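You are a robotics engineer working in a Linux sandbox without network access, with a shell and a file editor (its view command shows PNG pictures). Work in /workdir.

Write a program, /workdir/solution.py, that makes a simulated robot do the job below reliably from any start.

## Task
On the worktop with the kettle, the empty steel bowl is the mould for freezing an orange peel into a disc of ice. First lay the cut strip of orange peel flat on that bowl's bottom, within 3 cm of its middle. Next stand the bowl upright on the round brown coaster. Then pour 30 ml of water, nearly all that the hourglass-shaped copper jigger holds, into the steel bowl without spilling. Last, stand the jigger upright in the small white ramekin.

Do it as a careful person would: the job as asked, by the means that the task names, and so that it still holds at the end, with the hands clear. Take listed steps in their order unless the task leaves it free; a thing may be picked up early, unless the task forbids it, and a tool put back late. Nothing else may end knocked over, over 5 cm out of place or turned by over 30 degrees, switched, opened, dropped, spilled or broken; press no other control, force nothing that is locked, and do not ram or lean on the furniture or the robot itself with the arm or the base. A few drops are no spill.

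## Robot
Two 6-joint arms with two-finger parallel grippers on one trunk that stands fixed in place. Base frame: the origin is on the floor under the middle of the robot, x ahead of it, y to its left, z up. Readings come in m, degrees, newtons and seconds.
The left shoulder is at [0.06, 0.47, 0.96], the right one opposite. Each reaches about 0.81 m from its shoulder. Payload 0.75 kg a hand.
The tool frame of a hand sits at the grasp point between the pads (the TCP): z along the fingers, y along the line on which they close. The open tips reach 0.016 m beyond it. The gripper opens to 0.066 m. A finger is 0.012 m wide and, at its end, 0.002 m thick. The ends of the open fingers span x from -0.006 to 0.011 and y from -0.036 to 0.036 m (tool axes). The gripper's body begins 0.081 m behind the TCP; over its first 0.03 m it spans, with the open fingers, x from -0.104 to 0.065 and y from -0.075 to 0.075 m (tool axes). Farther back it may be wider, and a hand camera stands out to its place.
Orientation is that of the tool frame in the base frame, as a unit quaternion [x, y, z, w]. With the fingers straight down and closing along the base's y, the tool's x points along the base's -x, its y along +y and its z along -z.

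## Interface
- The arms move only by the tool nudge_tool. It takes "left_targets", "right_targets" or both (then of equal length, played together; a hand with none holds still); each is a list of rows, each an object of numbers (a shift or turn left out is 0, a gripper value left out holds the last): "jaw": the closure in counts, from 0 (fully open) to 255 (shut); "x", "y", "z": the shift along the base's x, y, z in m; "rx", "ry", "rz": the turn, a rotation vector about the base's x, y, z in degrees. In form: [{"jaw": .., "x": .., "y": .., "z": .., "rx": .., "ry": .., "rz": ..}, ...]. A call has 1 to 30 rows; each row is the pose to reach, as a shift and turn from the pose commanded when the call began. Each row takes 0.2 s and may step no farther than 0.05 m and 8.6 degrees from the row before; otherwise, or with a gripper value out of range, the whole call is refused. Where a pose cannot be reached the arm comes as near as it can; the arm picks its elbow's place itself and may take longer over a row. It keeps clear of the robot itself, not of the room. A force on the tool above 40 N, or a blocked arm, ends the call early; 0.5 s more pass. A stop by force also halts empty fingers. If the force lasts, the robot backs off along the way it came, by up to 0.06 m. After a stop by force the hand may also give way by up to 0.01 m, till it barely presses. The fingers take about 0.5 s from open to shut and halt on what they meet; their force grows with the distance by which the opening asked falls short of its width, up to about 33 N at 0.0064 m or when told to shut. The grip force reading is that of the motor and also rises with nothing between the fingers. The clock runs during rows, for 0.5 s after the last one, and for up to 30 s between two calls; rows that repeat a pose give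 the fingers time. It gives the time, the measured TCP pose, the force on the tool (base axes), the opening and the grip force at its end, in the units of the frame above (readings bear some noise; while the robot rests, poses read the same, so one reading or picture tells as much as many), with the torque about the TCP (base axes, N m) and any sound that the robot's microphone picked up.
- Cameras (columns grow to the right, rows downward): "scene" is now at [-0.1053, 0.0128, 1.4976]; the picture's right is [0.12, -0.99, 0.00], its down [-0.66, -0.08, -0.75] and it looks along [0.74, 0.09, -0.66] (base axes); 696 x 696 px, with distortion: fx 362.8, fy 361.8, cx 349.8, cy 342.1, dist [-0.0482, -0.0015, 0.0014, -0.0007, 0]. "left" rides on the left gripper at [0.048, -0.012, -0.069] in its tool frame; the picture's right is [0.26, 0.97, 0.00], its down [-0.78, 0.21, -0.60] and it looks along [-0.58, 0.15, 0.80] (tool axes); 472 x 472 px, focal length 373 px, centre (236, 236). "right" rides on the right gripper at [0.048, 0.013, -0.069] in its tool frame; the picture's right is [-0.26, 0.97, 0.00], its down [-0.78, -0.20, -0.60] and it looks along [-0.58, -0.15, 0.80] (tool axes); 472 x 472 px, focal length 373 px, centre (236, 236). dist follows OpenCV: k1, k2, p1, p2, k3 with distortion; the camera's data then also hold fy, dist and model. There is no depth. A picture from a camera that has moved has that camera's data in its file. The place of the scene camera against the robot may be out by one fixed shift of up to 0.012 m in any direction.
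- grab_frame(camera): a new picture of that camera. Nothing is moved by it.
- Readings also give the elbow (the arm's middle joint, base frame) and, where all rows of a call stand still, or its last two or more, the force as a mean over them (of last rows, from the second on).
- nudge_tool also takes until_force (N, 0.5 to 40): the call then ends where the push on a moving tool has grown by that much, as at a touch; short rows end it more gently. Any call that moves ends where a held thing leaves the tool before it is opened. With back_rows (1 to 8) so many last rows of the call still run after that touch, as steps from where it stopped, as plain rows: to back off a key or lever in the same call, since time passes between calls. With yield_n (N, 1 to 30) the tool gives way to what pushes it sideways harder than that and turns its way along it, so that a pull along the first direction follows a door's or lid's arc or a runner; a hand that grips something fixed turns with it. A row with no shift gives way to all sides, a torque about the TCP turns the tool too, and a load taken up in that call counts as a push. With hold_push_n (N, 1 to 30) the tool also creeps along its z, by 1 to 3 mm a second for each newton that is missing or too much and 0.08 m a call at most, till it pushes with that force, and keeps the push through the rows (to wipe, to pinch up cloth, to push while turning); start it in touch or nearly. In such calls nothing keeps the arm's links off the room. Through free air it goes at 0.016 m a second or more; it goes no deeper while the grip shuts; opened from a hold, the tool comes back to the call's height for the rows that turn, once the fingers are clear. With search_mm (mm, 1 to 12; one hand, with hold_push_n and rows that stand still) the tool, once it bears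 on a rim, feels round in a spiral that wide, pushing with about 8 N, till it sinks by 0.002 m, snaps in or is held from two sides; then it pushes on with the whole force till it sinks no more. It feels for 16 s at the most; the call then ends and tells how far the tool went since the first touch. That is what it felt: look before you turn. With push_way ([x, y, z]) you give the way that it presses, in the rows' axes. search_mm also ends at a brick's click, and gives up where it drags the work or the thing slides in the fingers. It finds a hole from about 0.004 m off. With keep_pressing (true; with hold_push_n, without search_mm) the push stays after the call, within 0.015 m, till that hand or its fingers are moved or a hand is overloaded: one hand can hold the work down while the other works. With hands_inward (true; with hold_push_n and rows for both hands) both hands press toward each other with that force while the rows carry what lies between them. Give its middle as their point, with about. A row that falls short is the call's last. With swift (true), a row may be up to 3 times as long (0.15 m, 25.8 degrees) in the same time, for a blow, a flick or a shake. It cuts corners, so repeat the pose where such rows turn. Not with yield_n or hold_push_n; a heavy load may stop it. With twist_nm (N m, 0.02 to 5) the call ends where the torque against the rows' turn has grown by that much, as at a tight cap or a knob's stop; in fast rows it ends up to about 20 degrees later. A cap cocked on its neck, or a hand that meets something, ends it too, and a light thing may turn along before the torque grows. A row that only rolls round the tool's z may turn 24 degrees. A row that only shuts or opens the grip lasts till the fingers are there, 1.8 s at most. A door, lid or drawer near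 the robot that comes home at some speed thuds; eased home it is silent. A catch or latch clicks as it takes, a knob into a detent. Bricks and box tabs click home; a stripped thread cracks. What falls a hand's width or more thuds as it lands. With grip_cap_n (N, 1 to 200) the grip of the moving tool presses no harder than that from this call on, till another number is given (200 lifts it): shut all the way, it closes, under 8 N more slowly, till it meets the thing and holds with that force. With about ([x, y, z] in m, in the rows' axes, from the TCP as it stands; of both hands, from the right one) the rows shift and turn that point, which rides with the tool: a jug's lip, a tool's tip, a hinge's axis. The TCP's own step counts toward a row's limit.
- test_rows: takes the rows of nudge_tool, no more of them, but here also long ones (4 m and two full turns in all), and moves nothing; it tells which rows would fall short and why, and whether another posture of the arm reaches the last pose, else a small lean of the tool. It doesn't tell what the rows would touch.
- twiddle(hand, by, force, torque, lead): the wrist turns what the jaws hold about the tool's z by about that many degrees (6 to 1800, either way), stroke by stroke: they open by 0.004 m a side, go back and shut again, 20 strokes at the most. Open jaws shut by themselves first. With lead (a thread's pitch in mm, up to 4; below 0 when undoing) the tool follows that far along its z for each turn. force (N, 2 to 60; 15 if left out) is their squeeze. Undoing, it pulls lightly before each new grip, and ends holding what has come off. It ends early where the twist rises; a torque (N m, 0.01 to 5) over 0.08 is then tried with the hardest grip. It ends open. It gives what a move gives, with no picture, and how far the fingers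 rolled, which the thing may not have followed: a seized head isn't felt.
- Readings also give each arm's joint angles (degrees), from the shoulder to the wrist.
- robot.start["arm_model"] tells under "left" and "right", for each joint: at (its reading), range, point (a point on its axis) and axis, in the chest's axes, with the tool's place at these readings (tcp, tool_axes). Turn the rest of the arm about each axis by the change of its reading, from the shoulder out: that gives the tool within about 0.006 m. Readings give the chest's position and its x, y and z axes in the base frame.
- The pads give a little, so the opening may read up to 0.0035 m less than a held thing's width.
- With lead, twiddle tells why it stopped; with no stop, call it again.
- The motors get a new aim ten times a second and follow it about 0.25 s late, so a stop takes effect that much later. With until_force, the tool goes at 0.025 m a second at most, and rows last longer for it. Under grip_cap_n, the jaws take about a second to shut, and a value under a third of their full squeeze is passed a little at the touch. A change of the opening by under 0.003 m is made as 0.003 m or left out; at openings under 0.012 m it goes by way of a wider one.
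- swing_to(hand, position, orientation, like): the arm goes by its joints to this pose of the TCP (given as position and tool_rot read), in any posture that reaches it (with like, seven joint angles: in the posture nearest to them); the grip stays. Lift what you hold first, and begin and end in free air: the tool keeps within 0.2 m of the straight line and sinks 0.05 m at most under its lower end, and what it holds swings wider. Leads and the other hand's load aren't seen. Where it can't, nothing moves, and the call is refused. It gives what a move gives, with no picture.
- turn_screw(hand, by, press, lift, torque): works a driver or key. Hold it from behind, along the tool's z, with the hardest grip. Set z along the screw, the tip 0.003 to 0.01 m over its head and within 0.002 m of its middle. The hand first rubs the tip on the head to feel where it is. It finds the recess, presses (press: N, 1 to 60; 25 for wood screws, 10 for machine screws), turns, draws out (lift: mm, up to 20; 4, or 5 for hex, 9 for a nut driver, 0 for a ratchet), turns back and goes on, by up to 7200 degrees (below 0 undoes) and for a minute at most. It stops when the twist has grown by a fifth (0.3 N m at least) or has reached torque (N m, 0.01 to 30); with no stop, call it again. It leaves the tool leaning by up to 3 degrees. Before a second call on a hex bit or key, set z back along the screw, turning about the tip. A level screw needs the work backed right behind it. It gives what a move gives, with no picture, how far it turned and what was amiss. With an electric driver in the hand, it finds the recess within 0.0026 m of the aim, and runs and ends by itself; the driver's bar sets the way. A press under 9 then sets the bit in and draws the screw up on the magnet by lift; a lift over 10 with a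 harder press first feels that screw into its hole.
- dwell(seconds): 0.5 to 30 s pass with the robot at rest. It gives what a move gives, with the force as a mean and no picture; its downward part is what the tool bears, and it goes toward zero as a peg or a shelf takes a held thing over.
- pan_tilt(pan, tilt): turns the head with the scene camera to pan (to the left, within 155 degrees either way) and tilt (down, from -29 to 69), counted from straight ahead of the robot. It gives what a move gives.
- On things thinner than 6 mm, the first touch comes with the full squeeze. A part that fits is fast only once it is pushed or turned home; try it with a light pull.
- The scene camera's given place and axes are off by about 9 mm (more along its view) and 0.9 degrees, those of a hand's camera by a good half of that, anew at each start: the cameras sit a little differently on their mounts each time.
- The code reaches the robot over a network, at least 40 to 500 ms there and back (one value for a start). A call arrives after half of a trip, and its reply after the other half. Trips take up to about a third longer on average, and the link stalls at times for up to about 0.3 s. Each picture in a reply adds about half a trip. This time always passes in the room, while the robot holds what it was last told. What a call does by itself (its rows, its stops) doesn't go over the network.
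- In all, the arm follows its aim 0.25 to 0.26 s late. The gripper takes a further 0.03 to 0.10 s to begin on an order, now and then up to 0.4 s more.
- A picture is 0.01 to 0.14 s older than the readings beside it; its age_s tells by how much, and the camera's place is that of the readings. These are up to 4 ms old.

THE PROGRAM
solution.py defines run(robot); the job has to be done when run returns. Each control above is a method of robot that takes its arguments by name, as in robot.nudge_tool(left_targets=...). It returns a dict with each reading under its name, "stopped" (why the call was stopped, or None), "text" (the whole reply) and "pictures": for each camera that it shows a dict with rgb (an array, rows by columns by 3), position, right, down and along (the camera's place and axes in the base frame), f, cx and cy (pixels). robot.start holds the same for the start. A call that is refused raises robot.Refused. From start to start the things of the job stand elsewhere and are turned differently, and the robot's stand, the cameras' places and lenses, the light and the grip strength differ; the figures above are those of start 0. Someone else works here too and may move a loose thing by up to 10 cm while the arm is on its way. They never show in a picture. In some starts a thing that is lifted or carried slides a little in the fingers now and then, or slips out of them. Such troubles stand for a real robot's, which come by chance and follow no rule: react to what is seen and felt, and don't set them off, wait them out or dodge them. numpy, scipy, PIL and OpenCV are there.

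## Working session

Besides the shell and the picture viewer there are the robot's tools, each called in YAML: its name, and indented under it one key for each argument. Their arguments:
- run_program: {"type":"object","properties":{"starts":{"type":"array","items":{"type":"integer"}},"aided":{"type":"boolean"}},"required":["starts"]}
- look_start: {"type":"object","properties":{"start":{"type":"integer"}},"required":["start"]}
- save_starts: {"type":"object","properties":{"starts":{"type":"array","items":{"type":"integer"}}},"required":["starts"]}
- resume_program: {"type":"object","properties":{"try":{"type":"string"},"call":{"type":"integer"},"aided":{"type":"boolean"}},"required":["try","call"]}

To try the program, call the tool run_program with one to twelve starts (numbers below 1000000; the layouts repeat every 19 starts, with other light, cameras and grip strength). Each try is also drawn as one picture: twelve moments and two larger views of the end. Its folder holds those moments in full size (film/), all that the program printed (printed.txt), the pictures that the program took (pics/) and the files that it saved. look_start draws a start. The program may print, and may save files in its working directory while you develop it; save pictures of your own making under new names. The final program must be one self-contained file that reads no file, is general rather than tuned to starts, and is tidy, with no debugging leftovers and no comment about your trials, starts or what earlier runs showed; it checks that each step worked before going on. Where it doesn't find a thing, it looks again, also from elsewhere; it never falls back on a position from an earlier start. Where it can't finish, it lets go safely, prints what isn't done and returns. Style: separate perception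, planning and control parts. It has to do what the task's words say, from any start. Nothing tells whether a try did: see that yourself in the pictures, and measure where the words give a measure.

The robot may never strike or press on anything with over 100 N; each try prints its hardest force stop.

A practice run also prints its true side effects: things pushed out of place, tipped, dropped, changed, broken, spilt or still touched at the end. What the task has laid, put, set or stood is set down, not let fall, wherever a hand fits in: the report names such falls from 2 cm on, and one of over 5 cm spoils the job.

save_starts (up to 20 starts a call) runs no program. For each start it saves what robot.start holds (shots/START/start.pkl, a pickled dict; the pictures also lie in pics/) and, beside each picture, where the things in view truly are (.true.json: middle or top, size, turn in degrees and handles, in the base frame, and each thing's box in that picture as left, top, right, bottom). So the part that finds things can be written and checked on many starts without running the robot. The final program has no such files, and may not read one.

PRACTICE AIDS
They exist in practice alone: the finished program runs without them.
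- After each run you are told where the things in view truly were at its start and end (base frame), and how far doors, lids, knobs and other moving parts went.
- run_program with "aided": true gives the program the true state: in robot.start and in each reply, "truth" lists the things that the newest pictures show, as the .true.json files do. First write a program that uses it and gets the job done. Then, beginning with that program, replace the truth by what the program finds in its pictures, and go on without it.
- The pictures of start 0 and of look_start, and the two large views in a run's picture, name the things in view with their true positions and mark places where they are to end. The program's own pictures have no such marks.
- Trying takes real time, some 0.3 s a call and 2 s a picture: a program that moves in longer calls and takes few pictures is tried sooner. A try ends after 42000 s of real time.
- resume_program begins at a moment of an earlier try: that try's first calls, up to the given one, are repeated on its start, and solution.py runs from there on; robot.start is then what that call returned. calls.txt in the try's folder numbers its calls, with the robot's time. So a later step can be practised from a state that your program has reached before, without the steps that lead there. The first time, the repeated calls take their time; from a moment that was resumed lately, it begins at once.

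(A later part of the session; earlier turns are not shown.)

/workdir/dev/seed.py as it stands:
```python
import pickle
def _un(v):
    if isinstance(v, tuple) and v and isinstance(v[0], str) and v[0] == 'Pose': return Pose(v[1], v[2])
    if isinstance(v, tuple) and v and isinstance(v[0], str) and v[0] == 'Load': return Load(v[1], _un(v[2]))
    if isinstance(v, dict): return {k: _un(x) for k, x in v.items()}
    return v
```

```bash
cd /workdir; cat src/c_world.py
```

```text
# ======================================================================================================
# Perception: what is known of the things, the cameras and the joints
# ======================================================================================================

THINGS = ("peel", "bowl", "coaster", "jigger", "ramekin")
JOINT_SLOP = np.array([0.12, 0.2, 0.2, 0.5, 0.5, 0.6])      # share of a joint's error that varies with posture
Load = namedtuple("Load", "name pose")                      # a held thing and its pose in the tool frame


class World:
    """A Kalman filter over the errors of cameras and joints and the places of the things."""

    def __init__(self):
        spreads = {"room": [1.0], "scene camera": [0.012] * 3 + [1.0] * 3}
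        for side in SHOULDERS:
            spreads[side + " camera"] = [0.007] * 3 + [0.55] * 3
            spreads[side + " joints"] = [0.7, 0.8, 0.8, 2, 2, 3]
            spreads[side + " slop"] = list(JOINT_SLOP)
        spreads.update({name: [1.0, 1.0] for name in THINGS})
        ends = np.cumsum([len(spread) for spread in spreads.values()])
        self.slots = {key: np.arange(end - len(spreads[key]), end) for key, end in zip(spreads, ends)}
        self.state = np.zeros(ends[-1])
        self.covariance = np.diag(np.concatenate(list(spreads.values())) ** 2)
        self.known = set()          # things whose place on the worktop is known
        self.fixtures = {}          # other obstacles, as (foot, radius, height)
        self.loads = {side: None for side in SHOULDERS}
        self.peel_axis, self.peel_width = 0.0, 0.0

    def foot(self, name, state=None):
        return at_height((self.state if state is None else state)[self.slots[name]], self.floor_under(name))

    def floor_under(self, name):
        bearers = {"peel": ("bowl", "coaster"), "bowl": ("coaster",), "jigger": ("ramekin", "coaster")}
        for bearer in bearers.get(name, ()):
            apart = gap(self.state[self.slots[name]], self.state[self.slots[bearer]])
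            if bearer in self.known and apart < SHAPES[bearer].radius:
                return self.floor_under(bearer) + FLOORS[bearer]
        return TOP

    def put(self, name, place, spread):
        self._blur(name, 0, spread)
        self.state[self.slots[name]] = place[:2]
        self.known.add(name)

    def joint_errors(self, side, state=None):
        state = self.state if state is None else state
        return state[self.slots[side + " joints"]] + state[self.slots[side + " slop"]]

    def arm_moved(self, side, degrees):
        keep = np.exp(-degrees / 40)
        self._blur(side + " slop", keep, JOINT_SLOP * np.sqrt(1 - keep ** 2))

    def head_moved(self):
        self._blur("scene camera", 1, [0.005] * 3 + [0.5] * 3)

    def _blur(self, key, keep, spread):
        slot = self.slots[key]
        self.state[slot] *= keep
        self.covariance[slot] *= keep
        self.covariance[:, slot] *= keep
        self.covariance[slot, slot] += np.square(spread)

    def _slopes(self, keys, function, state):
        value = function(state)
        slopes = np.zeros((len(value), len(state)))
        for index in np.concatenate([self.slots[key] for key in keys]):
            nudged = state.copy()
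            nudged[index] += 1e-4
            slopes[:, index] = (function(nudged) - value) / 1e-4
        return value, slopes

    def foresee(self, keys, function):
        """Value and covariance of a function of the state that depends on these slots."""
        value, slopes = self._slopes(keys, function, self.state)
        return value, slopes @ self.covariance @ slopes.T

    def surprise(self, keys, misses):
        value, spread = self.foresee(keys, misses)
        return float(np.sqrt(value @ np.linalg.solve(spread + np.eye(len(value)), value)))

    def correct(self, keys, misses, softness=(None, None)):
        """Takes in a measurement; misses(state) is counted in its standard deviations.

        There is one pass for each softness: the size from which on a miss counts as an outlier.
        """
        state = self.state
        for soft in softness:
            value, slopes = self._slopes(keys, misses, state)
            noise = np.ones(len(value)) if soft is None else 1 + (value / soft) ** 2
            spread = slopes @ self.covariance @ slopes.T + np.diag(noise)
            gain = np.linalg.solve(spread, slopes @ self.covariance).T
            state = self.state + gain @ (slopes @ (state - self.state) - value)
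        covariance = self.covariance - gain @ slopes @ self.covariance
        self.state, self.covariance = state, (covariance + covariance.T) / 2


class View:
    """A picture that is tied to the World: it is posed by the World's state and corrects it."""

    WORKTOP = [(x, y) for x in (0.33, 0.53, 0.73) for y in (-0.4, -0.2, 0.0, 0.2, 0.4)]

    def __init__(self, picture, world, camera, mount):
        self.picture, self.world, self.camera, self.mount = picture, world, camera, mount
        self.carrier = picture.camera @ mount.inverse()
        self.keys = [camera + " camera"]
        if camera in SHOULDERS:
            self.keys += [camera + " joints", camera + " slop"]
            self.joints = joints_for(camera, self.carrier)
        self.sightings = {}
        self.repose()

    def mount_at(self, state):
        error = state[self.world.slots[self.camera + " camera"]]
        return Pose(error[:3], turn(error[3:])) @ self.mount

    def camera_at(self, state):
        if self.camera not in SHOULDERS:
            return self.carrier @ self.mount_at(state)
        return tool_pose(self.camera, self.joints + self.world.joint_errors(self.camera, state)) @ self.mount_at(state)

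    def repose(self):
        self.picture.camera = self.camera_at(self.world.state)

    def hide(self, points, margin):
        if self.picture.camera.to_inner(points)[:, 2].min() > 0.005:
            self.picture.hide(self.picture.project(points), margin)

    def use_fingers(self, width):
        """Corrects the hand camera's mount by where the fingers show; tells whether they were found."""
        mount = self.picture.camera = self.mount_at(self.world.state)
        shift = locate_fingers(self.picture, width)
        if shift is not None:
            seen = mount.to_inner(shift)

            def misses(state):
                return (self.mount_at(state).to_inner(np.zeros(3)) - seen) / 0.001

            if self.world.surprise(self.keys[:1], misses) < 5:
                self.world.correct(self.keys[:1], misses)
        self.repose()
        return shift is not None

    def use_straight_edges(self):
        """Corrects the camera's turn by the edges that run along the room's axes."""
        normals, mids, lengths = straight_edges(self.picture)
        keys = self.keys + ["room"]

        def slants(state):
            axes = about_z(state[self.world.slots["room"][0]]) @ self.camera_at(state).R
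            return normals @ axes.T / np.sqrt(1.05 - (mids @ axes.T) ** 2)

        if len(lengths) < 2:
            return
        slant, spread = self.world.foresee(keys, lambda state: slants(state).ravel())
        noise = 0.004 + 0.35 / lengths
        doubt = np.sqrt(np.diag(spread)).reshape(-1, 3)
        off = np.abs(slant).reshape(-1, 3) / np.hypot(doubt, noise[:, None])
        rows = np.flatnonzero((off.min(1) < 3) & (np.sort(off, axis=1)[:, 1] > 3))
        axes = off.argmin(1)[rows]
        if len(rows) >= 2 and (len(rows) >= 6 or doubt[rows, axes].max() < 0.025):
            noise = noise[rows] * np.sqrt(np.maximum(1, np.bincount(axes)[axes] / 10))
            self.world.correct(keys, lambda state: slants(state)[rows, axes] / noise, (4, 2, 1, 1))
            self.repose()

    def _points(self, name):
        foot = self.world.foot(name)
        return foot + (Shape.circle(0.005, 0.03, 8) if name == "peel" else SHAPES[name].surface())

    def _share_shown(self, name):
        points = self._points(name)
        return (self.picture.shows(self.picture.project(points))
                & (self.picture.camera.to_inner(points)[:, 2] > 0.02)).mean()

    def _measure(self, name, feet, reach, lifts, least):
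        """A point of the thing as (its place, its height over the foot, its covariance), or None."""
        if name == "peel":
            patch = find_peel(self.picture, feet[0] + UP * 0.005, reach if len(feet) == 1 else 0.6)
            if not (patch and patch.whole):
                return None
            way = patch.middle - self.picture.camera.p
            if self.camera in SHOULDERS or name not in self.world.known:
                self.world.peel_axis, self.world.peel_width = long_axis(patch.outline)
            return patch.middle, 0.005, np.outer(way, way) * 0.2 ** 2 + np.eye(3) * 0.0015 ** 2
        found = find_shape(self.picture, SHAPES[name], feet, reach, lifts)
        if not found or found[1] < least or found[0].quality < 0.3:
            return None
        if found[0].share < (0.12 if reach < 0.06 and found[0].quality > 0.85 else 0.2):
            return None
        seen = self.sightings[name] = found[0]
        if any(gap(seen.pose.p, foot) < radius for foot, radius, _ in self.world.fixtures.values()):
            return None
        return seen.pose.to_outer(UP * seen.middle), seen.middle, seen.covariance

    def _take_in(self, name, point, height, covariance):
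        """Corrects the World by a measured point; only a clear sighting may tell it that a thing has moved."""
        camera, keys = self.picture.camera, self.keys + [name]
        seen = camera.to_inner(point)
        covariance = (camera.R.T @ covariance @ camera.R + np.outer(seen, seen) * 0.012 ** 2
                      + np.eye(3) * (0.0007 + 0.002 * seen[2]) ** 2)
        whiten = np.linalg.inv(np.linalg.cholesky(covariance))

        def misses(state):
            return whiten @ (self.camera_at(state).to_inner(self.world.foot(name, state) + UP * height) - seen)

        if name not in self.world.known or self.world.surprise(keys, misses) > 4:
            sighting = self.sightings.get(name)
            if sighting and name in self.world.known and sighting.quality * min(sighting.share, 0.5) < 0.25:
                return False
            self.world.put(name, point, 0.1)
            if self.world.surprise(keys, misses) > 3:
                whiten = whiten / self.world.surprise(keys, misses)
        self.world.correct(keys, misses)
        self.repose()
        return True

    def _spot(self, name, wanted):
        """Looks for one thing: at its place, then round about, and on the whole worktop if it is lost."""
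        found = None
        if name in self.world.known:
            foot, shown = self.world.foot(name), self._share_shown(name)
            _, spread = self.world.foresee(self.keys + [name],
                                           lambda state: self.camera_at(state).to_inner(self.world.foot(name, state)))
            reach = np.clip(2.5 * np.sqrt(np.trace(spread)), 0.012, 0.05)
            lifts = np.arange(-1, 1.1, 0.5) * reach / 2 if reach > 0.02 else (0.0,)
            if shown > 0.15:
                found = self._measure(name, [foot], reach + 0.01 * (name == "peel"), lifts, 0.1)
            if not found and (wanted or shown > 0.7):
                found = self._measure(name, [foot], 0.125, (0.0,), 0.2)
        elif wanted:
            feet = sorted((at_height(spot, TOP) for spot in self.WORKTOP), key=lambda foot: gap(foot, (0.5, 0)))
            found = self._measure(name, feet, 0.1, (-0.01, 0.01), 0.17)
        return bool(found) and self._take_in(name, *found)

    def spot_things(self, wanted):
        """Takes in all things that show, the nearest first, and returns their names."""
        def distance(name):
            if name not in self.world.known:
                return 0 if name == "peel" else 10
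            top = self._points(name)[:, 2].max()
            nested = 0.06 * (name in ("peel", "jigger"))
            return np.linalg.norm(at_height(self.world.foot(name), top) - self.picture.camera.p) - nested

        seen = set()
        for name in sorted(THINGS, key=distance):
            if self._spot(name, name in wanted):
                seen.add(name)
                if name != "peel":
                    self.hide(self._points(name), 1)
        return seen

    def spot_fixtures(self):
        feet = [at_height(spot, TOP) for spot in self.WORKTOP + [(0.53, -0.6), (0.73, -0.6)]]
        kettle = find_shape(self.picture, SHAPES["kettle"], feet, 0.1)
        if kettle and kettle[1] > 0.08:
            self.world.fixtures["kettle"] = (kettle[0].pose.p, 0.11, 0.25)
        fruit = [patch.middle for area, patch in find_patches(self.picture, "fruit", TOP + 0.06)
                 if area > 0.004 and np.linalg.norm(patch.middle[:2]) < 1.1]
        if fruit:
            self.world.fixtures["fruit"] = (at_height(fruit[0], TOP), 0.115, 0.09)


class Eyes:
    """Takes pictures and brings the World up to date with them."""

    def __init__(self, link, world):
        self.link, self.world = link, world
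        self.mounts = {}
        self.finger_checks = {side: 0 for side in SHOULDERS}

    def view(self, camera):
        """A new View in which the robot and what it holds are marked as hidden."""
        picture = Picture(self.link.picture(camera))
        if camera not in SHOULDERS:
            view = View(picture, self.world, camera, Pose(np.zeros(3), picture.camera.R))
            for side in SHOULDERS:
                elbow, wrist, tool = arm_chain(side, self.true_joints(side))
                for part in [link_points(SHOULDERS[side], elbow), link_points(elbow, wrist)]:
                    view.hide(part, 2)
                for part in GRIPPER_PARTS:
                    view.hide(tool.to_outer(part), 2)
        else:
            if camera not in self.mounts:
                self.mounts[camera] = self.link.pose(camera).inverse() @ picture.camera
            view = View(picture, self.world, camera, self.mounts[camera])
            if self.finger_checks[camera] < 3 and self.link.width(camera) > 0.045 and not self.world.loads[camera]:
                self.finger_checks[camera] += view.use_fingers(self.link.width(camera))
        for side in [camera] if camera in SHOULDERS else SHOULDERS:
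            tool = tool_pose(side, self.true_joints(side))
            for finger in (-1, 1):
                view.hide(tool.to_outer(finger_corners(self.link.width(side), finger)), 6 if side == camera else 2)
        return view

    def true_joints(self, side):
        return joints_for(side, self.link.pose(side)) + self.world.joint_errors(side)

    def look(self, camera, *wanted):
        """Looks at all things, and harder for the wanted ones; returns the View and the names of those seen."""
        view = self.view(camera)
        for side, load in self.world.loads.items():
            if load and camera in (side, "scene"):
                self._check_load(view, side, load)
        if camera not in SHOULDERS:
            view.use_straight_edges()
        seen = view.spot_things(wanted)
        if camera in SHOULDERS:
            view.use_straight_edges()
        return view, seen

    def peel_between_fingers(self, side):
        picture = self.view(side).picture
        spots = box_points((0.008, 0.034), (-0.015, 0.015), (TIP - 0.006, TIP + 0.006))
        pixels = picture.project(tool_pose(side, self.true_joints(side)).to_outer(spots))
        return picture.look_up(np.maximum(picture.materials["peel"], picture.materials["fruit"]), pixels).mean() > 0.15

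    def _check_load(self, view, side, load):
        """Follows a held thing that has slid in the fingers, and marks it as hidden."""
        tool = tool_pose(side, self.true_joints(side))
        if load.name == "peel":
            view.hide((tool @ load.pose).to_outer(box_points((-0.035, 0.035), (-0.025, 0.025), (0, 0.01))), 3)
            return
        shape, pose = SHAPES[load.name], tool @ load.pose
        seen = None
        if load.name == "jigger" and view.camera == side:
            seen = fit_shape(view.picture, shape, pose, [0.003] * 3 + [3, 5], 0.004)
        elif load.name == "bowl" and view.camera == "scene":
            seen = fit_shape(view.picture, shape, pose, [0.01, 0.01, 0.002, 3, 3], 0.015)
        if seen and seen.quality > (0.2 if load.name == "jigger" else 0.6):
            pose = seen.pose
            self.world.loads[side] = Load(load.name, tool.inverse() @ pose)
        view.hide(pose.to_outer(shape.surface()), 3)
```

```bash
cd /workdir; cat src/b_see.py
```

```text
# ======================================================================================================
# Perception: pictures and the shapes in them
# ======================================================================================================

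class Lens:
    """Maps between camera axes (right, down, along) and pixels."""

    def __init__(self, data):
        self.focal = np.array([data["f"], data.get("fy", data["f"])])
        self.centre = np.array([data["cx"], data["cy"]]) - 0.5
        self.dist = np.asarray(data.get("dist", np.zeros(5)), float)

    def pixels(self, points):
        depth = np.maximum(points[..., 2], 1e-3)
        x, y = np.clip(points[..., 0] / depth, -2, 2), np.clip(points[..., 1] / depth, -2, 2)
        if self.dist.any():
            k1, k2, p1, p2, k3 = self.dist
            r2 = np.minimum(x * x + y * y, 2.5)
            gain = 1 + r2 * (k1 + r2 * (k2 + r2 * k3))
            x, y = (x * gain + 2 * p1 * x * y + p2 * (r2 + 2 * x * x),
                    y * gain + p1 * (r2 + 2 * y * y) + 2 * p2 * x * y)
        return np.stack([x, y], -1) * self.focal + self.centre

    def rays(self, pixels):
        flat = (np.asarray(pixels, float).reshape(-1, 1, 2) - self.centre) / self.focal
        flat = cv2.undistortPoints(flat, np.eye(3), self.dist)[:, 0]
        return unit(np.column_stack([flat, np.ones(len(flat))]))


def band(x, low, high, soft):
    """1 between low and high, falling to 0 over `soft` outside."""
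    return np.clip(np.minimum(x - low, high - x) / soft + 1, 0, 1)


class Picture:
    """One camera picture as white-balanced log channels, with the camera's best known pose."""

    def __init__(self, data):
        self.lens = Lens(data)
        self.camera = Pose(np.asarray(data["position"], float), Rotation.from_matrix(
            np.column_stack([data["right"], data["down"], data["along"]])).as_matrix())
        self.rgb = np.asarray(data["rgb"])
        log = np.log(cv2.GaussianBlur(self.rgb.astype(np.float32), (0, 0), 0.7) + 10)
        channels = np.dstack([log.mean(2), log[..., 0] - log[..., 1], log[..., 1] - log[..., 2]])
        pale = np.hypot(channels[..., 1], channels[..., 2]) < 0.4
        pale &= channels[..., 0] >= np.percentile(channels[..., 0][pale], 75)
        self.channels = channels - np.median(channels[pale], axis=0)
        self.hidden = np.zeros(self.rgb.shape[:2], np.uint8)
        self.materials = self._materials()
        self._edge_maps = {}

    def _materials(self):
        light, red, yellow = cv2.split(cv2.GaussianBlur(self.channels, (0, 0), 0.8))
        chroma, hue = np.hypot(red, yellow), np.degrees(np.arctan2(yellow, red))
        return {
            "peel": band(chroma, 0.36, 3, 0.12) * band(hue, 69, 95, 4) * band(light, -1.5, 1, 0.2),
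            "cork": band(chroma, 0.26, 0.65, 0.12) * band(hue, 47, 64, 8) * band(light, -1.2, 0, 0.3),
            "copper": band(chroma, 0.18, 0.7, 0.1) * band(hue, 15, 42, 8),
            "fruit": band(chroma, 0.75, 3, 0.15) * band(hue, 35, 66, 4) * band(light, -1.3, 1, 0.2),
            "steel": band(chroma, 0, 0.25, 0.15) * band(light, -4, -0.4, 0.25),
            "china": band(chroma, 0, 0.09, 0.06) * band(light, -0.6, 0.15, 0.2),
            "black": band(chroma, 0, 0.25, 0.15) * band(light, -4, -1.1, 0.3),
        }

    def project(self, points):
        return self.lens.pixels(self.camera.to_inner(points))

    def on_level(self, pixels, z):
        """Where the rays through these pixels meet the level plane at height z."""
        rays = self.lens.rays(pixels) @ self.camera.R.T
        return self.camera.p + rays * ((z - self.camera.p[2]) / np.minimum(rays[:, 2:], -1e-3))

    def pixels_per_metre(self, point):
        return self.lens.focal[0] / max(self.camera.to_inner(point)[2], 0.03)

    def hide(self, pixels, margin):
        """Marks the convex hull of these pixels as covered by something else."""
        hull = cv2.convexHull(np.round(pixels).astype(np.int32))
        cv2.fillConvexPoly(self.hidden, hull, 1)
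        cv2.polylines(self.hidden, [hull], True, 1, int(2 * margin + 1))

    def look_up(self, image, pixels):
        """Values of an image of any size at these pixels of the picture."""
        zoom = image.shape[1] / self.rgb.shape[1]
        at = ((pixels + 0.5) * zoom).astype(int)
        return image[np.clip(at[..., 1], 0, image.shape[0] - 1), np.clip(at[..., 0], 0, image.shape[1] - 1)]

    def shows(self, pixels):
        inside = ((pixels > 2) & (pixels < np.array(self.rgb.shape[1::-1]) - 3)).all(-1)
        return inside & (self.look_up(self.hidden, pixels) == 0)

    def edge_map(self, zoom, weights, faint):
        """Edge directions as doubled-angle vectors, of length near 1 where the contrast is over `faint`."""
        key = (round(zoom, 1), weights, faint)
        if key not in self._edge_maps:
            small = cv2.resize(self.channels * np.float32(weights), None, fx=key[0], fy=key[0],
                               interpolation=cv2.INTER_AREA)
            gx, gy = (cv2.Sobel(small, cv2.CV_32F, dx, 1 - dx) / 4 for dx in (1, 0))
            xx, yy, xy = (gx * gx).sum(2), (gy * gy).sum(2), (gx * gy).sum(2)
            doubled = np.dstack([xx - yy, 2 * xy]) / (xx + yy + faint ** 2)[..., None]
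            self._edge_maps[key] = cv2.GaussianBlur(doubled, (0, 0), 0.9)
        return self._edge_maps[key]

    def edges_near(self, pixels, normals, reach, weights, faint):
        """Offset along each normal to the clearest edge within `reach` pixels, and whether there is one."""
        steps = np.arange(-reach - 1.0, reach + 1.01, 0.5)
        sideways = np.linspace(-1, 1, 5) * (1.5 + reach / 6)
        tangents = normals[:, ::-1] * [-1, 1]
        at = (pixels[:, None, None] + steps[:, None, None] * normals[:, None, None]
              + sideways[:, None] * tangents[:, None, None])
        strength = 0
        for channel, weight in enumerate(weights):
            if weight:
                profile = map_coordinates(self.channels[..., channel], [at[..., 1], at[..., 0]],
                                          order=1, mode="nearest").mean(2)
                strength = strength + (weight * (profile[:, 4:] - profile[:, :-4])) ** 2
        strength, steps = np.sqrt(strength), steps[2:-2]
        peak = (strength[:, 1:-1] >= strength[:, :-2]) & (strength[:, 1:-1] > strength[:, 2:])
        merit = peak * np.sqrt(strength[:, 1:-1]) * np.exp(-0.5 * (steps[1:-1] / reach) ** 2)
        best, rows = merit.argmax(1) + 1, np.arange(len(pixels))
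        before, here, after = (strength[rows, best + k] for k in (-1, 0, 1))
        offsets = steps[best] + 0.25 * (after - before) / np.maximum(2 * here - before - after, 1e-6)
        return offsets, (merit.max(1) > 0) & (here > faint) & (np.abs(offsets) <= reach)


class Shape:
    """A thing that is round about its own z axis, with its origin in the middle of its foot.

    profile: (height, radius) from foot to top.  rings: (height, radius) of circles that show as edges.
    sides: height ranges whose outline shows as an edge.  probes: (height, radius) of circles on which
    `material` is seen.  weights: of the picture's channels for its edges.  grain: step of a search.
    """

    def __init__(self, profile, rings, sides, probes, material, weights, faint, grain):
        self.heights, self.radii = np.array(profile).T
        self.rings, self.sides, self.probes = rings, sides, probes
        self.material, self.weights, self.faint, self.grain = material, weights, faint, grain
        self.height, self.radius = self.heights[-1], self.radii.max()

    def radius_at(self, height):
        return np.interp(height, self.heights, self.radii)

    @staticmethod
    def circle(height, radius, count):
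        angles = np.linspace(0, 2 * np.pi, count, endpoint=False)
        return np.column_stack([radius * np.cos(angles), radius * np.sin(angles), np.full(count, height)])

    def surface(self, count=12):
        return np.vstack([self.circle(h, r, count) for h, r in zip(self.heights, self.radii)])

    def _unhidden(self, points, eye):
        way = unit(eye - points)[:, None] * np.linspace(0.004, 0.13, 33)[:, None] + points[:, None]
        within = np.hypot(way[..., 0], way[..., 1]) < self.radius_at(way[..., 2]) - 0.0008
        return ~(within & (way[..., 2] > 0) & (way[..., 2] < self.height)).any(1)

    def outline(self, eye, spacing):
        """Points and tangents of the edges that are seen from `eye`, all in the thing's own frame."""
        points, tangents = [], []
        for height, radius in self.rings:
            ring = self.circle(height, radius, int(2 * np.pi * radius / spacing))
            points.append(ring)
            tangents.append(np.cross(UP, ring) / radius)
        for (low, high), side in itertools.product(self.sides, (-1, 1)):
            h = np.arange(low, high, spacing * 0.6)
            r = self.radius_at(h)
            slope = (self.radius_at(h + 1e-4) - r) / 1e-4
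            cosine = (r - slope * (h - eye[2])) / np.hypot(*eye[:2])
            angle = np.arctan2(eye[1], eye[0]) + side * np.arccos(np.clip(cosine, -1, 1))
            x, y, real = np.cos(angle), np.sin(angle), np.abs(cosine) < 0.95
            points.append(np.column_stack([r * x, r * y, h])[real])
            tangents.append(unit(np.column_stack([slope * x, slope * y, np.ones(len(h))]))[real])
        points, tangents = np.vstack(points), np.vstack(tangents)
        seen = self._unhidden(points, eye)
        return points[seen], tangents[seen]

    def probe_points(self):
        return np.vstack([self.circle(h, r, 12) for h, r in self.probes])


SHAPES = {
    "bowl": Shape([(0, 0.045), (0.008, 0.062), (0.022, 0.074), (0.04, 0.079), (0.055, 0.081)],
                  rings=[(0.055, 0.081)], sides=[], probes=[(0.055, 0.072), (0.055, 0.045)],
                  material="steel", weights=(1, 0, 0), faint=0.09, grain=0.005),
    "coaster": Shape([(0, 0.05), (0.006, 0.05)], rings=[(0.004, 0.05)], sides=[],
                     probes=[(0.006, 0.042), (0.006, 0.022)],
                     material="cork", weights=(0.4, 2, 2), faint=0.15, grain=0.004),
    "ramekin": Shape([(0, 0.041), (0.04, 0.0443), (0.046, 0.0448)],
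                     rings=[(0.046, 0.041), (0.045, 0.0448), (0.001, 0.041)], sides=[(0.006, 0.04)],
                     probes=[(0.046, 0.03), (0.02, 0.035)],
                     material="china", weights=(1, 0, 0), faint=0.03, grain=0.003),
    "jigger": Shape([(0, 0.0195), (0.0467, 0.0107), (0.0507, 0.0107), (0.121, 0.0225)],
                    rings=[(0.121, 0.0225), (0, 0.0195)], sides=[(0.003, 0.044), (0.054, 0.119)],
                    probes=[(0.012, 0.013), (0.03, 0.01), (0.065, 0.01), (0.085, 0.012)],
                    material="copper", weights=(0.6, 2, 2), faint=0.12, grain=0.003),
    "kettle": Shape([(0, 0.0895), (0.02, 0.0895), (0.021, 0.078), (0.06, 0.076), (0.215, 0.06)],
                    rings=[(0.001, 0.0895), (0.215, 0.06)], sides=[(0.07, 0.19)], probes=[(0.012, 0.086), (0.218, 0.03)],
                    material="black", weights=(1, 0, 0), faint=0.15, grain=0.008),
}
FLOORS = {"bowl": 0.003, "coaster": 0.006, "ramekin": 0.008}     # height at which they bear other things

Sighting = namedtuple("Sighting", "pose middle covariance quality share")


def projected_edges(picture, points, tangents):
    pixels = picture.project(points)
    along = unit(picture.project(points + 0.0005 * tangents) - pixels)
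    return pixels, along[..., ::-1] * [1, -1]


def material_share(picture, shape, points):
    pixels = picture.project(points)
    shown = picture.shows(pixels)
    share = (picture.look_up(picture.materials[shape.material], pixels) * shown).sum(-1)
    return np.minimum(1, 1.6 * share / np.maximum(shown.sum(-1), 3))


def likely_feet(picture, shape, foot, reach, lifts, count):
    """The places within `reach` of `foot` at which the standing shape matches best, as (merit, foot)."""
    points, tangents = shape.outline(picture.camera.p - foot, 0.2 * shape.radius)
    axis = np.arange(-reach, reach + 1e-6, shape.grain)
    feet = foot + np.stack(np.meshgrid(axis, axis, lifts, indexing="ij"), -1)
    colour = material_share(picture, shape, feet[..., None, :] + shape.probe_points()[::2])
    hopeful = colour > 0.4
    if not hopeful.any():
        return []
    pixels, normals = projected_edges(picture, feet[hopeful][:, None] + points, tangents)
    zoom = np.clip(1.6 / (shape.grain * picture.pixels_per_metre(foot)), 0.1, 1)
    edges = picture.look_up(picture.edge_map(zoom, shape.weights, shape.faint), pixels)
    x, y = normals[..., 0], normals[..., 1]
    shown = picture.shows(pixels)
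    agreement = ((edges[..., 0] * (x * x - y * y) + edges[..., 1] * 2 * x * y) * shown).sum(1)
    merit = np.zeros(colour.shape)
    merit[hopeful] = colour[hopeful] * agreement / (shown.sum(1) + 0.2 * len(points))
    peaks = (merit == maximum_filter(merit, (5, 5, 2 * len(lifts)))) & (merit > 0.08)
    return sorted(zip(merit[peaks], feet[peaks]), key=lambda pair: -pair[0])[:count]


def fit_shape(picture, shape, start, slack, reach):
    """Moves the shape from pose `start` onto the picture's edges that lie within `reach` (m) of its own.

    slack: how far it may shift (3 values) and tilt (2 values, about its own x and y).  The Sighting tells
    the pose, the middle of the edges with its covariance, how well they match and what share is in view.
    """
    def moved(change):
        change = change * slack
        pivot = UP * shape.height / 2
        tilt = start.R @ turn([change[3], change[4], 0])
        return Pose(start.to_outer(pivot) + change[:3] - tilt @ pivot, tilt)

    slack, change = np.asarray(slack, float), np.zeros(5)
    scale = picture.pixels_per_metre(start.to_outer(UP * shape.height / 2))
    fine = max(2.0, 0.0012 * scale)
    for window in np.geomspace(max(reach * scale, 1.5 * fine), fine, 5):
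        pose = moved(change)
        points, tangents = shape.outline(pose.to_inner(picture.camera.p), max(0.06 * shape.radius, 2.5 / scale))
        pixels, normals = projected_edges(picture, pose.to_outer(points), tangents @ pose.R.T)
        shown = picture.shows(pixels)
        offsets, found = picture.edges_near(pixels, normals, window, shape.weights, shape.faint)
        used = shown & found
        if used.sum() < 12:
            return None
        targets = (pixels + normals * offsets[:, None])[used]
        noise = max(0.3 * window, 0.6)

        def misses(trial):
            return ((picture.project(moved(trial).to_outer(points[used])) - targets) * normals[used]).sum(1)

        for _ in range(3):
            miss = misses(change)
            slopes = np.column_stack([(misses(change + 1e-3 * e) - miss) / 1e-3 for e in np.eye(5)])
            trust = min(1, 16 / len(points)) / noise ** 2 / (1 + (miss / noise) ** 2)
            stiffness = (slopes.T * trust) @ slopes + np.eye(5)
            change = change - np.linalg.solve(stiffness, (slopes.T * trust) @ miss + change)
    pose = moved(change)
    matched = np.exp(-0.5 * (misses(change) / (0.5 * fine)) ** 2).sum() / shown.sum()
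    quality = matched * material_share(picture, shape, pose.to_outer(shape.probe_points()))
    covariance = (np.linalg.inv(stiffness) * np.outer(slack, slack))[:3, :3]
    return Sighting(pose, points[used, 2].mean(), covariance, float(quality), shown.mean())


def find_shape(picture, shape, feet, reach, lifts=(0.0,)):
    """The best Sighting of the standing shape within `reach` of any of `feet`, or None."""
    guesses = [guess for foot in feet for guess in likely_feet(picture, shape, foot, reach, lifts, 3)]
    best, best_merit = None, 0
    for merit, foot in sorted(guesses, key=lambda pair: -pair[0])[:3]:
        seen = fit_shape(picture, shape, standing(foot), [0.03, 0.03, 0.02, 1.5, 1.5], 1.3 * shape.grain)
        if seen and merit * seen.quality > best_merit:
            best, best_merit = seen, merit * seen.quality
    return best and (best, best_merit)


def straight_edges(picture):
    """Long straight edges as normals of their planes through the camera, mid rays and lengths in pixels."""
    grey = cv2.cvtColor(picture.rgb, cv2.COLOR_RGB2GRAY)
    grey = np.clip(grey * (200 / max(np.percentile(grey, 85), 40)), 0, 255).astype(np.uint8)
    found = cv2.createLineSegmentDetector().detect(grey)[0]
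    ends = np.zeros((0, 2, 2)) if found is None else found.reshape(-1, 2, 2).astype(float)
    lengths = np.linalg.norm(ends[:, 0] - ends[:, 1], axis=1)
    keep = (lengths > 25) & picture.shows(ends.mean(1))
    keep &= picture.shows(0.85 * ends + 0.15 * ends[:, ::-1]).all(1)
    if not keep.any():
        return np.zeros((0, 3)), np.zeros((0, 3)), np.zeros(0)
    first, last = picture.lens.rays(ends[keep, 0]), picture.lens.rays(ends[keep, 1])
    return unit(np.cross(first, last)), unit(first + last), lengths[keep]


def locate_fingers(picture, width):
    """Shift by which the fingers lie off their place, for a picture posed in the tool frame, or None."""
    points, tangents = [], []
    for side in (-1, 1):
        corner = finger_corners(width, side)
        for a, b, end, count in ((1, 5, 0.35, 10), (0, 2, 0.88, 6), (2, 6, 0.75, 14)):
            part = np.linspace(0.12 * end, end, count)[:, None]
            points.append(corner[a] + (corner[b] - corner[a]) * part)
            tangents.append(np.tile(unit(corner[b] - corner[a]), (count, 1)))
    points, tangents = np.vstack(points), np.vstack(tangents)
    across = np.arange(-0.016, 0.0161, 0.001)
    grid = np.stack(np.meshgrid(across, across, np.arange(-0.027, 0.0271, 0.003)), -1).reshape(-1, 3)
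    grid = grid @ picture.camera.R.T
    pixels, normals = projected_edges(picture, points + grid[:, None], tangents)
    edges = picture.look_up(picture.edge_map(0.3, (1, 0, 0), 0.3), pixels)
    x, y = normals[..., 0], normals[..., 1]
    shift = grid[(edges[..., 0] * (x * x - y * y) + edges[..., 1] * 2 * x * y).sum(1).argmax()]
    for window in (9, 5, 3):
        pixels, normals = projected_edges(picture, points + shift, tangents)
        offsets, found = picture.edges_near(pixels, normals, window, (1, 0, 0), 0.3)
        targets = pixels + normals * offsets[:, None]
        fit = least_squares(lambda s: ((picture.project(points + s) - targets) * normals).sum(1) * found,
                            shift, loss="cauchy", f_scale=window / 4, x_scale=1e-3)
        shift = fit.x
    return shift if np.mean(found & (np.abs(fit.fun) < 1.2)) > 0.55 else None


Patch = namedtuple("Patch", "middle outline whole")


def find_patches(picture, material, z):
    """The patches of a material as convex outlines on the level z, with their areas, largest first."""
    mask = ((picture.materials[material] > 0.5) & (picture.hidden == 0)).astype(np.uint8)
    labels = cv2.connectedComponents(mask)[1]
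    for label in 1 + np.flatnonzero(np.bincount(labels.ravel())[1:] > 30):
        red = picture.rgb[..., 0][labels == label]
        mask[labels == label] = red > 0.6 * np.percentile(red, 80)      # leaves out a mirror image in steel
    mask = cv2.morphologyEx(mask, cv2.MORPH_CLOSE, np.ones((3, 3), np.uint8))
    patches = []
    for contour in cv2.findContours(mask, cv2.RETR_EXTERNAL, cv2.CHAIN_APPROX_NONE)[0]:
        if len(contour) < 20:
            continue
        outline = picture.on_level(cv2.convexHull(contour)[:, 0], z)
        moments = cv2.moments(np.float32(1000 * outline[:, :2]))
        if moments["m00"] > 0:
            middle = np.array([moments["m10"], moments["m01"]]) / moments["m00"] / 1000
            fringe = contour + 3 * np.array([[1, 0], [-1, 0], [0, 1], [0, -1]])
            whole = picture.shows(fringe).all(1).mean() > 0.93
            patches.append((moments["m00"] / 1e6, Patch(at_height(middle, z), outline, whole)))
    return sorted(patches, key=lambda pair: -pair[0])


def find_peel(picture, near, reach):
    """The Patch of the peel within `reach` of the point `near`, or None."""
    for area, patch in find_patches(picture, "peel", near[2]):
        length = 2 * np.linalg.norm(patch.outline - patch.middle, axis=1).max()
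        around = picture.project(patch.middle + 1.3 * (patch.outline - patch.middle))
        on_fruit = picture.look_up(picture.materials["fruit"], around).mean() > 0.15
        if 0.0019 < area < 0.0036 and length < 0.095 and gap(patch.middle, near) < reach and not on_fruit:
            return patch
    return None


def long_axis(outline):
    """Heading across which an outline is narrowest, and its width there."""
    headings = np.arange(-90, 90, 2.0)
    widths = np.array([np.ptp(outline @ level(h + 90)) for h in headings])
    return headings[gaussian_filter1d(widths, 4, mode="wrap").argmin()], widths.min()


JIGGER_BOTTOM, JIGGER_WALL = 0.0507, 0.0007


def water_height(picture, pose, lowest, highest):
    """Height of the water in the jigger at `pose` above its foot, or None if no clear line is seen in that range."""
    shape, eye = SHAPES["jigger"], pose.to_inner(picture.camera.p)
    away = np.array([level(heading(-eye) + a) for a in np.linspace(-65, 65, 40)])
    heights = np.arange(0.088, 0.1195, 0.00025)
    rings = (shape.radius_at(heights) - JIGGER_WALL)[:, None, None] * away + heights[:, None, None] * UP
    pixels = picture.project(pose.to_outer(rings))
    wall = np.dstack([map_coordinates(picture.channels[..., k], [pixels[..., 1], pixels[..., 0]], order=1)
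                      for k in range(3)])
    step = np.linalg.norm(gaussian_filter1d(wall, 1.5, axis=0, order=1), axis=2)
    line = np.sqrt(step).mean(1)
    best = np.where((heights > lowest) & (heights < highest), line, 0).argmax()
    peak = line[best] == line[best - 3:best + 4].max()
    return heights[best] if peak and line[best] > 1.3 * np.median(line) else None
```

```bash
cd /workdir; cat dev/hooks.py; echo ------; cat dev/x9.py; echo -----; cat dev/m9.py; echo ----; cat dev/mock.py; ls runs | tail -30
```

```text
# ---------------- development hooks ----------------
import pickle, copy, time as _time, traceback
_N = {'bowl': 'steel cube bowl', 'coaster': 'coaster', 'ramekin': 'ramekin', 'jigger': 'tall copper jigger', 'peel': 'orange peel'}
_S = dict(truth={}, calls=0, looks=[], moves=[], job=None)
_LOG = open('dev.txt', 'w')
def _p(*a):
    print('[%d %.0fs]' % (_S['calls'], _S['job'].link.readings['time']), *a, file=_LOG); _LOG.flush()
def _mm(v): return '(' + ' '.join('%.0f' % x for x in np.asarray(v) * 1000) + ')'
def _f1(v): return '(' + ' '.join('%.1f' % x for x in v) + ')'
_call = Link.call
def _call2(self, control, **kw):
    _S['calls'] += 1
    r = _call(self, control, **kw)
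    for t in r.get('truth', []): _S['truth'][t['name']] = dict(t, at=_S['calls'])
    if r.get('stopped') or any('reach' in k or 'sound' in k or 'heard' in k for k in r): _p('!!!', r['text'][:300].replace('\n', ' | '))
    if control == 'grab_frame': _S['pic'] = r['pictures'][kw['camera']]
    if control == 'nudge_tool':
        a = _S['job'].arms['left' if 'left_targets' in kw else 'right']
        _S['moves'].append((_S['calls'], a.side, a.aim.copy(), a.lead.copy(), joints_for(a.side, self.pose(a.side)), r[a.side + '_ft_force'], r[a.side + '_width']))
    return r
Link.call = _call2
_find = find_shape
def find_shape(picture, shape, feet, reach, lifts=(0.0,)):
    r = _find(picture, shape, feet, reach, lifts)
    _S.setdefault('finds', []).append('%s%s%s' % ([k for k in SHAPES if SHAPES[k] is shape][0][0], 'W' if reach > 0.06 else '', ':%.2f/%.2f/%.2f' % (r[1], r[0].quality, r[0].share) if r else ':-'))
    return r
_put = World.put
def _put2(self, name, place, spread):
    _p('   put', name, np.round(place, 3), 'was', self.foot(name).round(3) if name in self.known else None); _put(self, name, place, spread)
World.put = _put2
_look = Eyes.look
def _look2(self, camera, *wanted):
    _S['finds'] = []; w = self.world
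    pre = dict(world=copy.deepcopy(w.__dict__), mounts=dict(self.mounts), checks=dict(self.finger_checks), readings={k: v for k, v in self.link.readings.items() if k not in ('pictures', 'text')})
    before = {s: tool_pose(s, self.true_joints(s)) for s in SHOULDERS}
    v, seen = _look(self, camera, *wanted)
    _S['looks'].append(dict(pre, call=_S['calls'], camera=camera, wanted=wanted, pic=_S['pic'], truth=dict(_S['truth'])))
    s = ' '.join(n[0] + _mm((w.foot(n) - _S['truth'][_N[n]]['centre'])[:2]) if _N[n] in _S['truth'] else n[0] for n in THINGS if n in seen)
    if camera != 'scene':
        now = tool_pose(camera, self.true_joints(camera))
        s += ' | d' + _mm(now.p - before[camera].p) + _f1(rotvec(now.R @ before[camera].R.T)) + ' je' + _f1(w.joint_errors(camera))
    for side, load in w.loads.items():
        if load:
            P = tool_pose(side, self.true_joints(side)) @ load.pose; t = _S['truth'].get(_N[load.name])
            mid = P.to_outer(UP * (SHAPES[load.name].height / 2 if load.name != 'peel' else 0.004))
            s += ' | held tilt %.1f' % angle_between(P.R[:, 2], UP) + (' true %s err %s' % (t.get('tilt'), _mm(mid - t['centre'])) if t and t['at'] == _S['calls'] else '')
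    _p('look', camera, wanted, s, '|', ' '.join(_S['finds']))
    return v, seen
Eyes.look = _look2
def _wrap(cls, name, after=None):
    f = getattr(cls, name)
    def g(self, *a, **k):
        if after is None: _p('>>', name)
        r = f(self, *a, **k)
        if after: after(self, r, *a, **k)
        return r
    setattr(cls, name, g)
for _n in ('survey', 'lay_peel', 'pick_peel', 'stand_bowl', 'pick_bowl', 'pour_water', 'pick_jigger', 'stand_jigger', 'recover', 'put_back', 'find', 'let_go'): _wrap(Job, _n)
_wrap(Arm, 'glide', lambda s, r, goal, *a, **k: _p('   glide', s.side, goal.p.round(3), 'err', _mm(s.pose.p - goal.p), '%.1f' % s.pose.apart(goal)[1]))
_wrap(Arm, 'travel', lambda s, r, goal, *a, **k: _p('   travel', s.side, goal.p.round(3), 'err', _mm(s.pose.p - goal.p), 'q', s.joints.round()))
_wrap(Arm, 'lower', lambda s, r, goal, *a, **k: _p('   lower', r, 'err', _mm(s.pose.p - goal.p)))
_wrap(Arm, 'set_jaws', lambda s, r, *a, **k: _p('   jaws', a, s.width, s.link.readings[s.side + '_gripper_force']))
_wrap(Job, 'measure_water', lambda s, r, *a: (_p('WATER', r), print('water', r)))
_wh = water_height
def water_height(*a):
    r = _wh(*a); _p('   water height', r); return r
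_print = print
def run(robot):
    job = _S['job'] = Job(robot)
    global print
    def print(*a, **k):
        _print(*a, **k)
        if 'file' not in k: _p('PRINT', *a)
    try: job.run()
    except Exception: _print(traceback.format_exc()[-1500:])
    _print('calls', _S['calls'], 'time', job.link.readings['time'], 'water', job.water)
    pickle.dump(dict(looks=[{k: _plain(v) for k, v in l.items()} for l in _S['looks']], moves=_S['moves']), open('looks.pkl', 'wb'))
def _plain(v):
    if isinstance(v, Pose): return ('Pose', v.p, v.R)
    if isinstance(v, Load): return ('Load', v.name, _plain(v.pose))
    if isinstance(v, dict): return {k: _plain(x) for k, x in v.items()}
    return v
------

A, B = ('A', 0.015, 0, 0.014), ('B', 0.045, 150, 0.009)
VAR = {362.8: A, 331.1: B, 344.6: B, 349.0: A, 334.2: A, 365.1: B, 357.0: A, 384.9: B, 391.9: A, 351.1: B, 381.8: A, 372.1: B}
_run0 = run
_pw, _sj = Job.pour_water, Job.stand_jigger
_shots = []
def _snap(job, cam):
    r = job.link.call('grab_frame', camera=cam); T = {t['name']: t for t in r.get('truth', [])}
    p = r['pictures'][cam]; P = Picture(p); P.camera = tool_pose(cam, job.eyes.true_joints(cam)) @ job.eyes.mounts[cam]
    b = job.world.foot('bowl'); px = P.project(np.array([b]))[0]; d = P.camera.to_inner(b)[2]
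    _shots.append((job.link.readings['time'] - _S['t0'], p['rgb'], px, d)); _p('snap', T.get('orange peel'), T.get('steel cube bowl'))
    pickle.dump(_shots, open('shots.pkl', 'wb'))
_tt = Job.tilt_through
def _tt2(job, arm, stations, pace, stride):
    t = job.link.readings['time']; r = _tt(job, arm, stations, pace, stride)
    _p('tilt_through', pace, 'took %.1f' % (job.link.readings['time'] - t), 'tilt %.1f' % arm.load_tilt)
    if pace == POUR_PACE:
        _S['t0'] = job.link.readings['time']; b = job.world.foot('bowl')
        lips = [s.to_outer(Shape.circle(JIGGER.height, JIGGER.radius, 36)) for s in stations]
        _p('LIPS', ' '.join(_mm(l[l[:, 2].argmin()] - b) for l in lips), 'heading %.0f' % heading(stations[-1].R[:, 2]), 'peel', _mm(job.world.foot('peel') - b), job.world.peel_axis)
        _snap(job, arm.side)
    return r
Job.tilt_through = _tt2
def _pw2(job):
    _pw(job); _snap(job, job.jigger_arm.side)
def _sj2(job):
    _sj(job); arm = job.jigger_arm; _p('END of job')
    job.look_from(arm, job.world.foot('bowl'), 0.2, 85); _snap(job, arm.side)
Job.pour_water, Job.stand_jigger = _pw2, _sj2
def run(robot):
    global LIP_RADIUS, LIP_ASIDE, POUR_PACE
    f = robot.start['pictures']['scene']['f']; name, LIP_RADIUS, LIP_ASIDE, POUR_PACE = VAR[min(VAR, key=lambda k: abs(k - f))]
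    _print('variant', name); _run0(robot)
-----
import sys; sys.path.insert(0, '/workdir/dev')
from mock import *
import time
for run in ('029_start190', '029_start191', '029_start193', '029_start194','029_start195', '029_start198','029_start199','029_start203', '029_start204'):
  for v in 'AB':
    G, Robot = load(run, lambda L: [l for l in L if any(x and x.name == 'jigger' for x in l['world']['loads'].values())][0])
    _, G['LIP_RADIUS'], G['LIP_ASIDE'], G['POUR_PACE'] = G[v]
    G['DEAD_BAND'] = np.zeros(6); r = Robot(); job = G['_S']['job'] = G['Job'](r)
    job.eyes.look = lambda *a: (None, set(G['THINGS']))
    try:
        job.pour_water()
    except Exception as e: print(run, v, 'EXC', repr(e))
    print(run, v, job.jigger_arm.side, [l.strip()[:230] for l in open('dev.txt') if 'LIPS' in l or ('tilt_through %s' % G['POUR_PACE']) in l])
----
"""Smoke test of solution.py from a logged moment with a kinematic stand-in for the robot."""
import sys, os, pickle, glob, copy, numpy as np
from scipy.spatial.transform import Rotation as Ro
def load(run, pick):
    os.makedirs('/tmp/mock', exist_ok=True); os.chdir('/tmp/mock')
    G = {'__name__': 'sol'}; exec(open('/workdir/solution.py').read(), G); exec(open('/workdir/dev/seed.py').read(), G)
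    L = [G['_un'](l) for l in pickle.load(open(glob.glob(f'/workdir/runs/{run}*/looks.pkl')[0], 'rb'))['looks']]
    l = pick(L); pics = {x['camera']: x['pic'] for x in L if x['call'] <= l['call']}
    class Robot:
        class Refused(Exception): pass
        def __init__(s): s.start = dict(l['readings'], pictures=pics, stopped=None, text=''); s.r = dict(s.start); s.log = []
        def nudge_tool(s, **k):
            r = s.r = dict(s.r)
            for side in ('left', 'right'):
                if side + '_targets' in k:
                    rows = k[side + '_targets']; assert 1 <= len(rows) <= 30; w = rows[-1]; r['time'] += 0.6 + 0.2 * len(rows)
                    r[side + '_position'] = list(np.add(r[side + '_position'], [w.get(a, 0) for a in 'xyz']))
                    r[side + '_tool_rot'] = list((Ro.from_rotvec([w.get('r' + a, 0) for a in 'xyz'], degrees=True) * Ro.from_quat(r[side + '_tool_rot'])).as_quat())
                    if 'jaw' in w: r[side + '_width'] = 0.066 * (1 - w['jaw'] / 255)
            return r
        def dwell(s, seconds): s.r = dict(s.r, time=s.r['time'] + seconds); return s.r
        def pan_tilt(s, **k): return s.r
        def grab_frame(s, camera):
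            p = dict(pics[camera])
            if camera != 'scene':
                c = G['Pose'](np.array(s.r[camera + '_position']), Ro.from_quat(s.r[camera + '_tool_rot']).as_matrix()) @ l['mounts'][camera]
                p.update(position=c.p, right=c.R[:, 0], down=c.R[:, 1], along=c.R[:, 2], rgb=p['rgb'] * 0 + 100)
            return dict(pictures={camera: p}, stopped=None, text='')
    init = G['Job'].__init__
    def seeded(job, robot):
        init(job, robot); job.world.__dict__.update(copy.deepcopy(l['world'])); job.eyes.mounts = dict(l['mounts']); job.eyes.finger_checks = dict(l['checks']); job.water = 37.0
        job.jigger_arm = next((a for a in job.arms.values() if a.load and a.load.name == 'jigger'), None)
    G['Job'].__init__ = seeded
    return G, Robot
033_start2
033_start3
033_start4
033_start5
033_start6
033_start7
034_start107
034_start126
034_start145
034_start164
034_start183
034_start202
034_start221
034_start240
034_start31
034_start50
034_start69
034_start88
035_start0
035_start1
035_start13
035_start14
035_start16
035_start2
035_start3
035_start4
035_start5
035_start6
035_start8
035_start9
```

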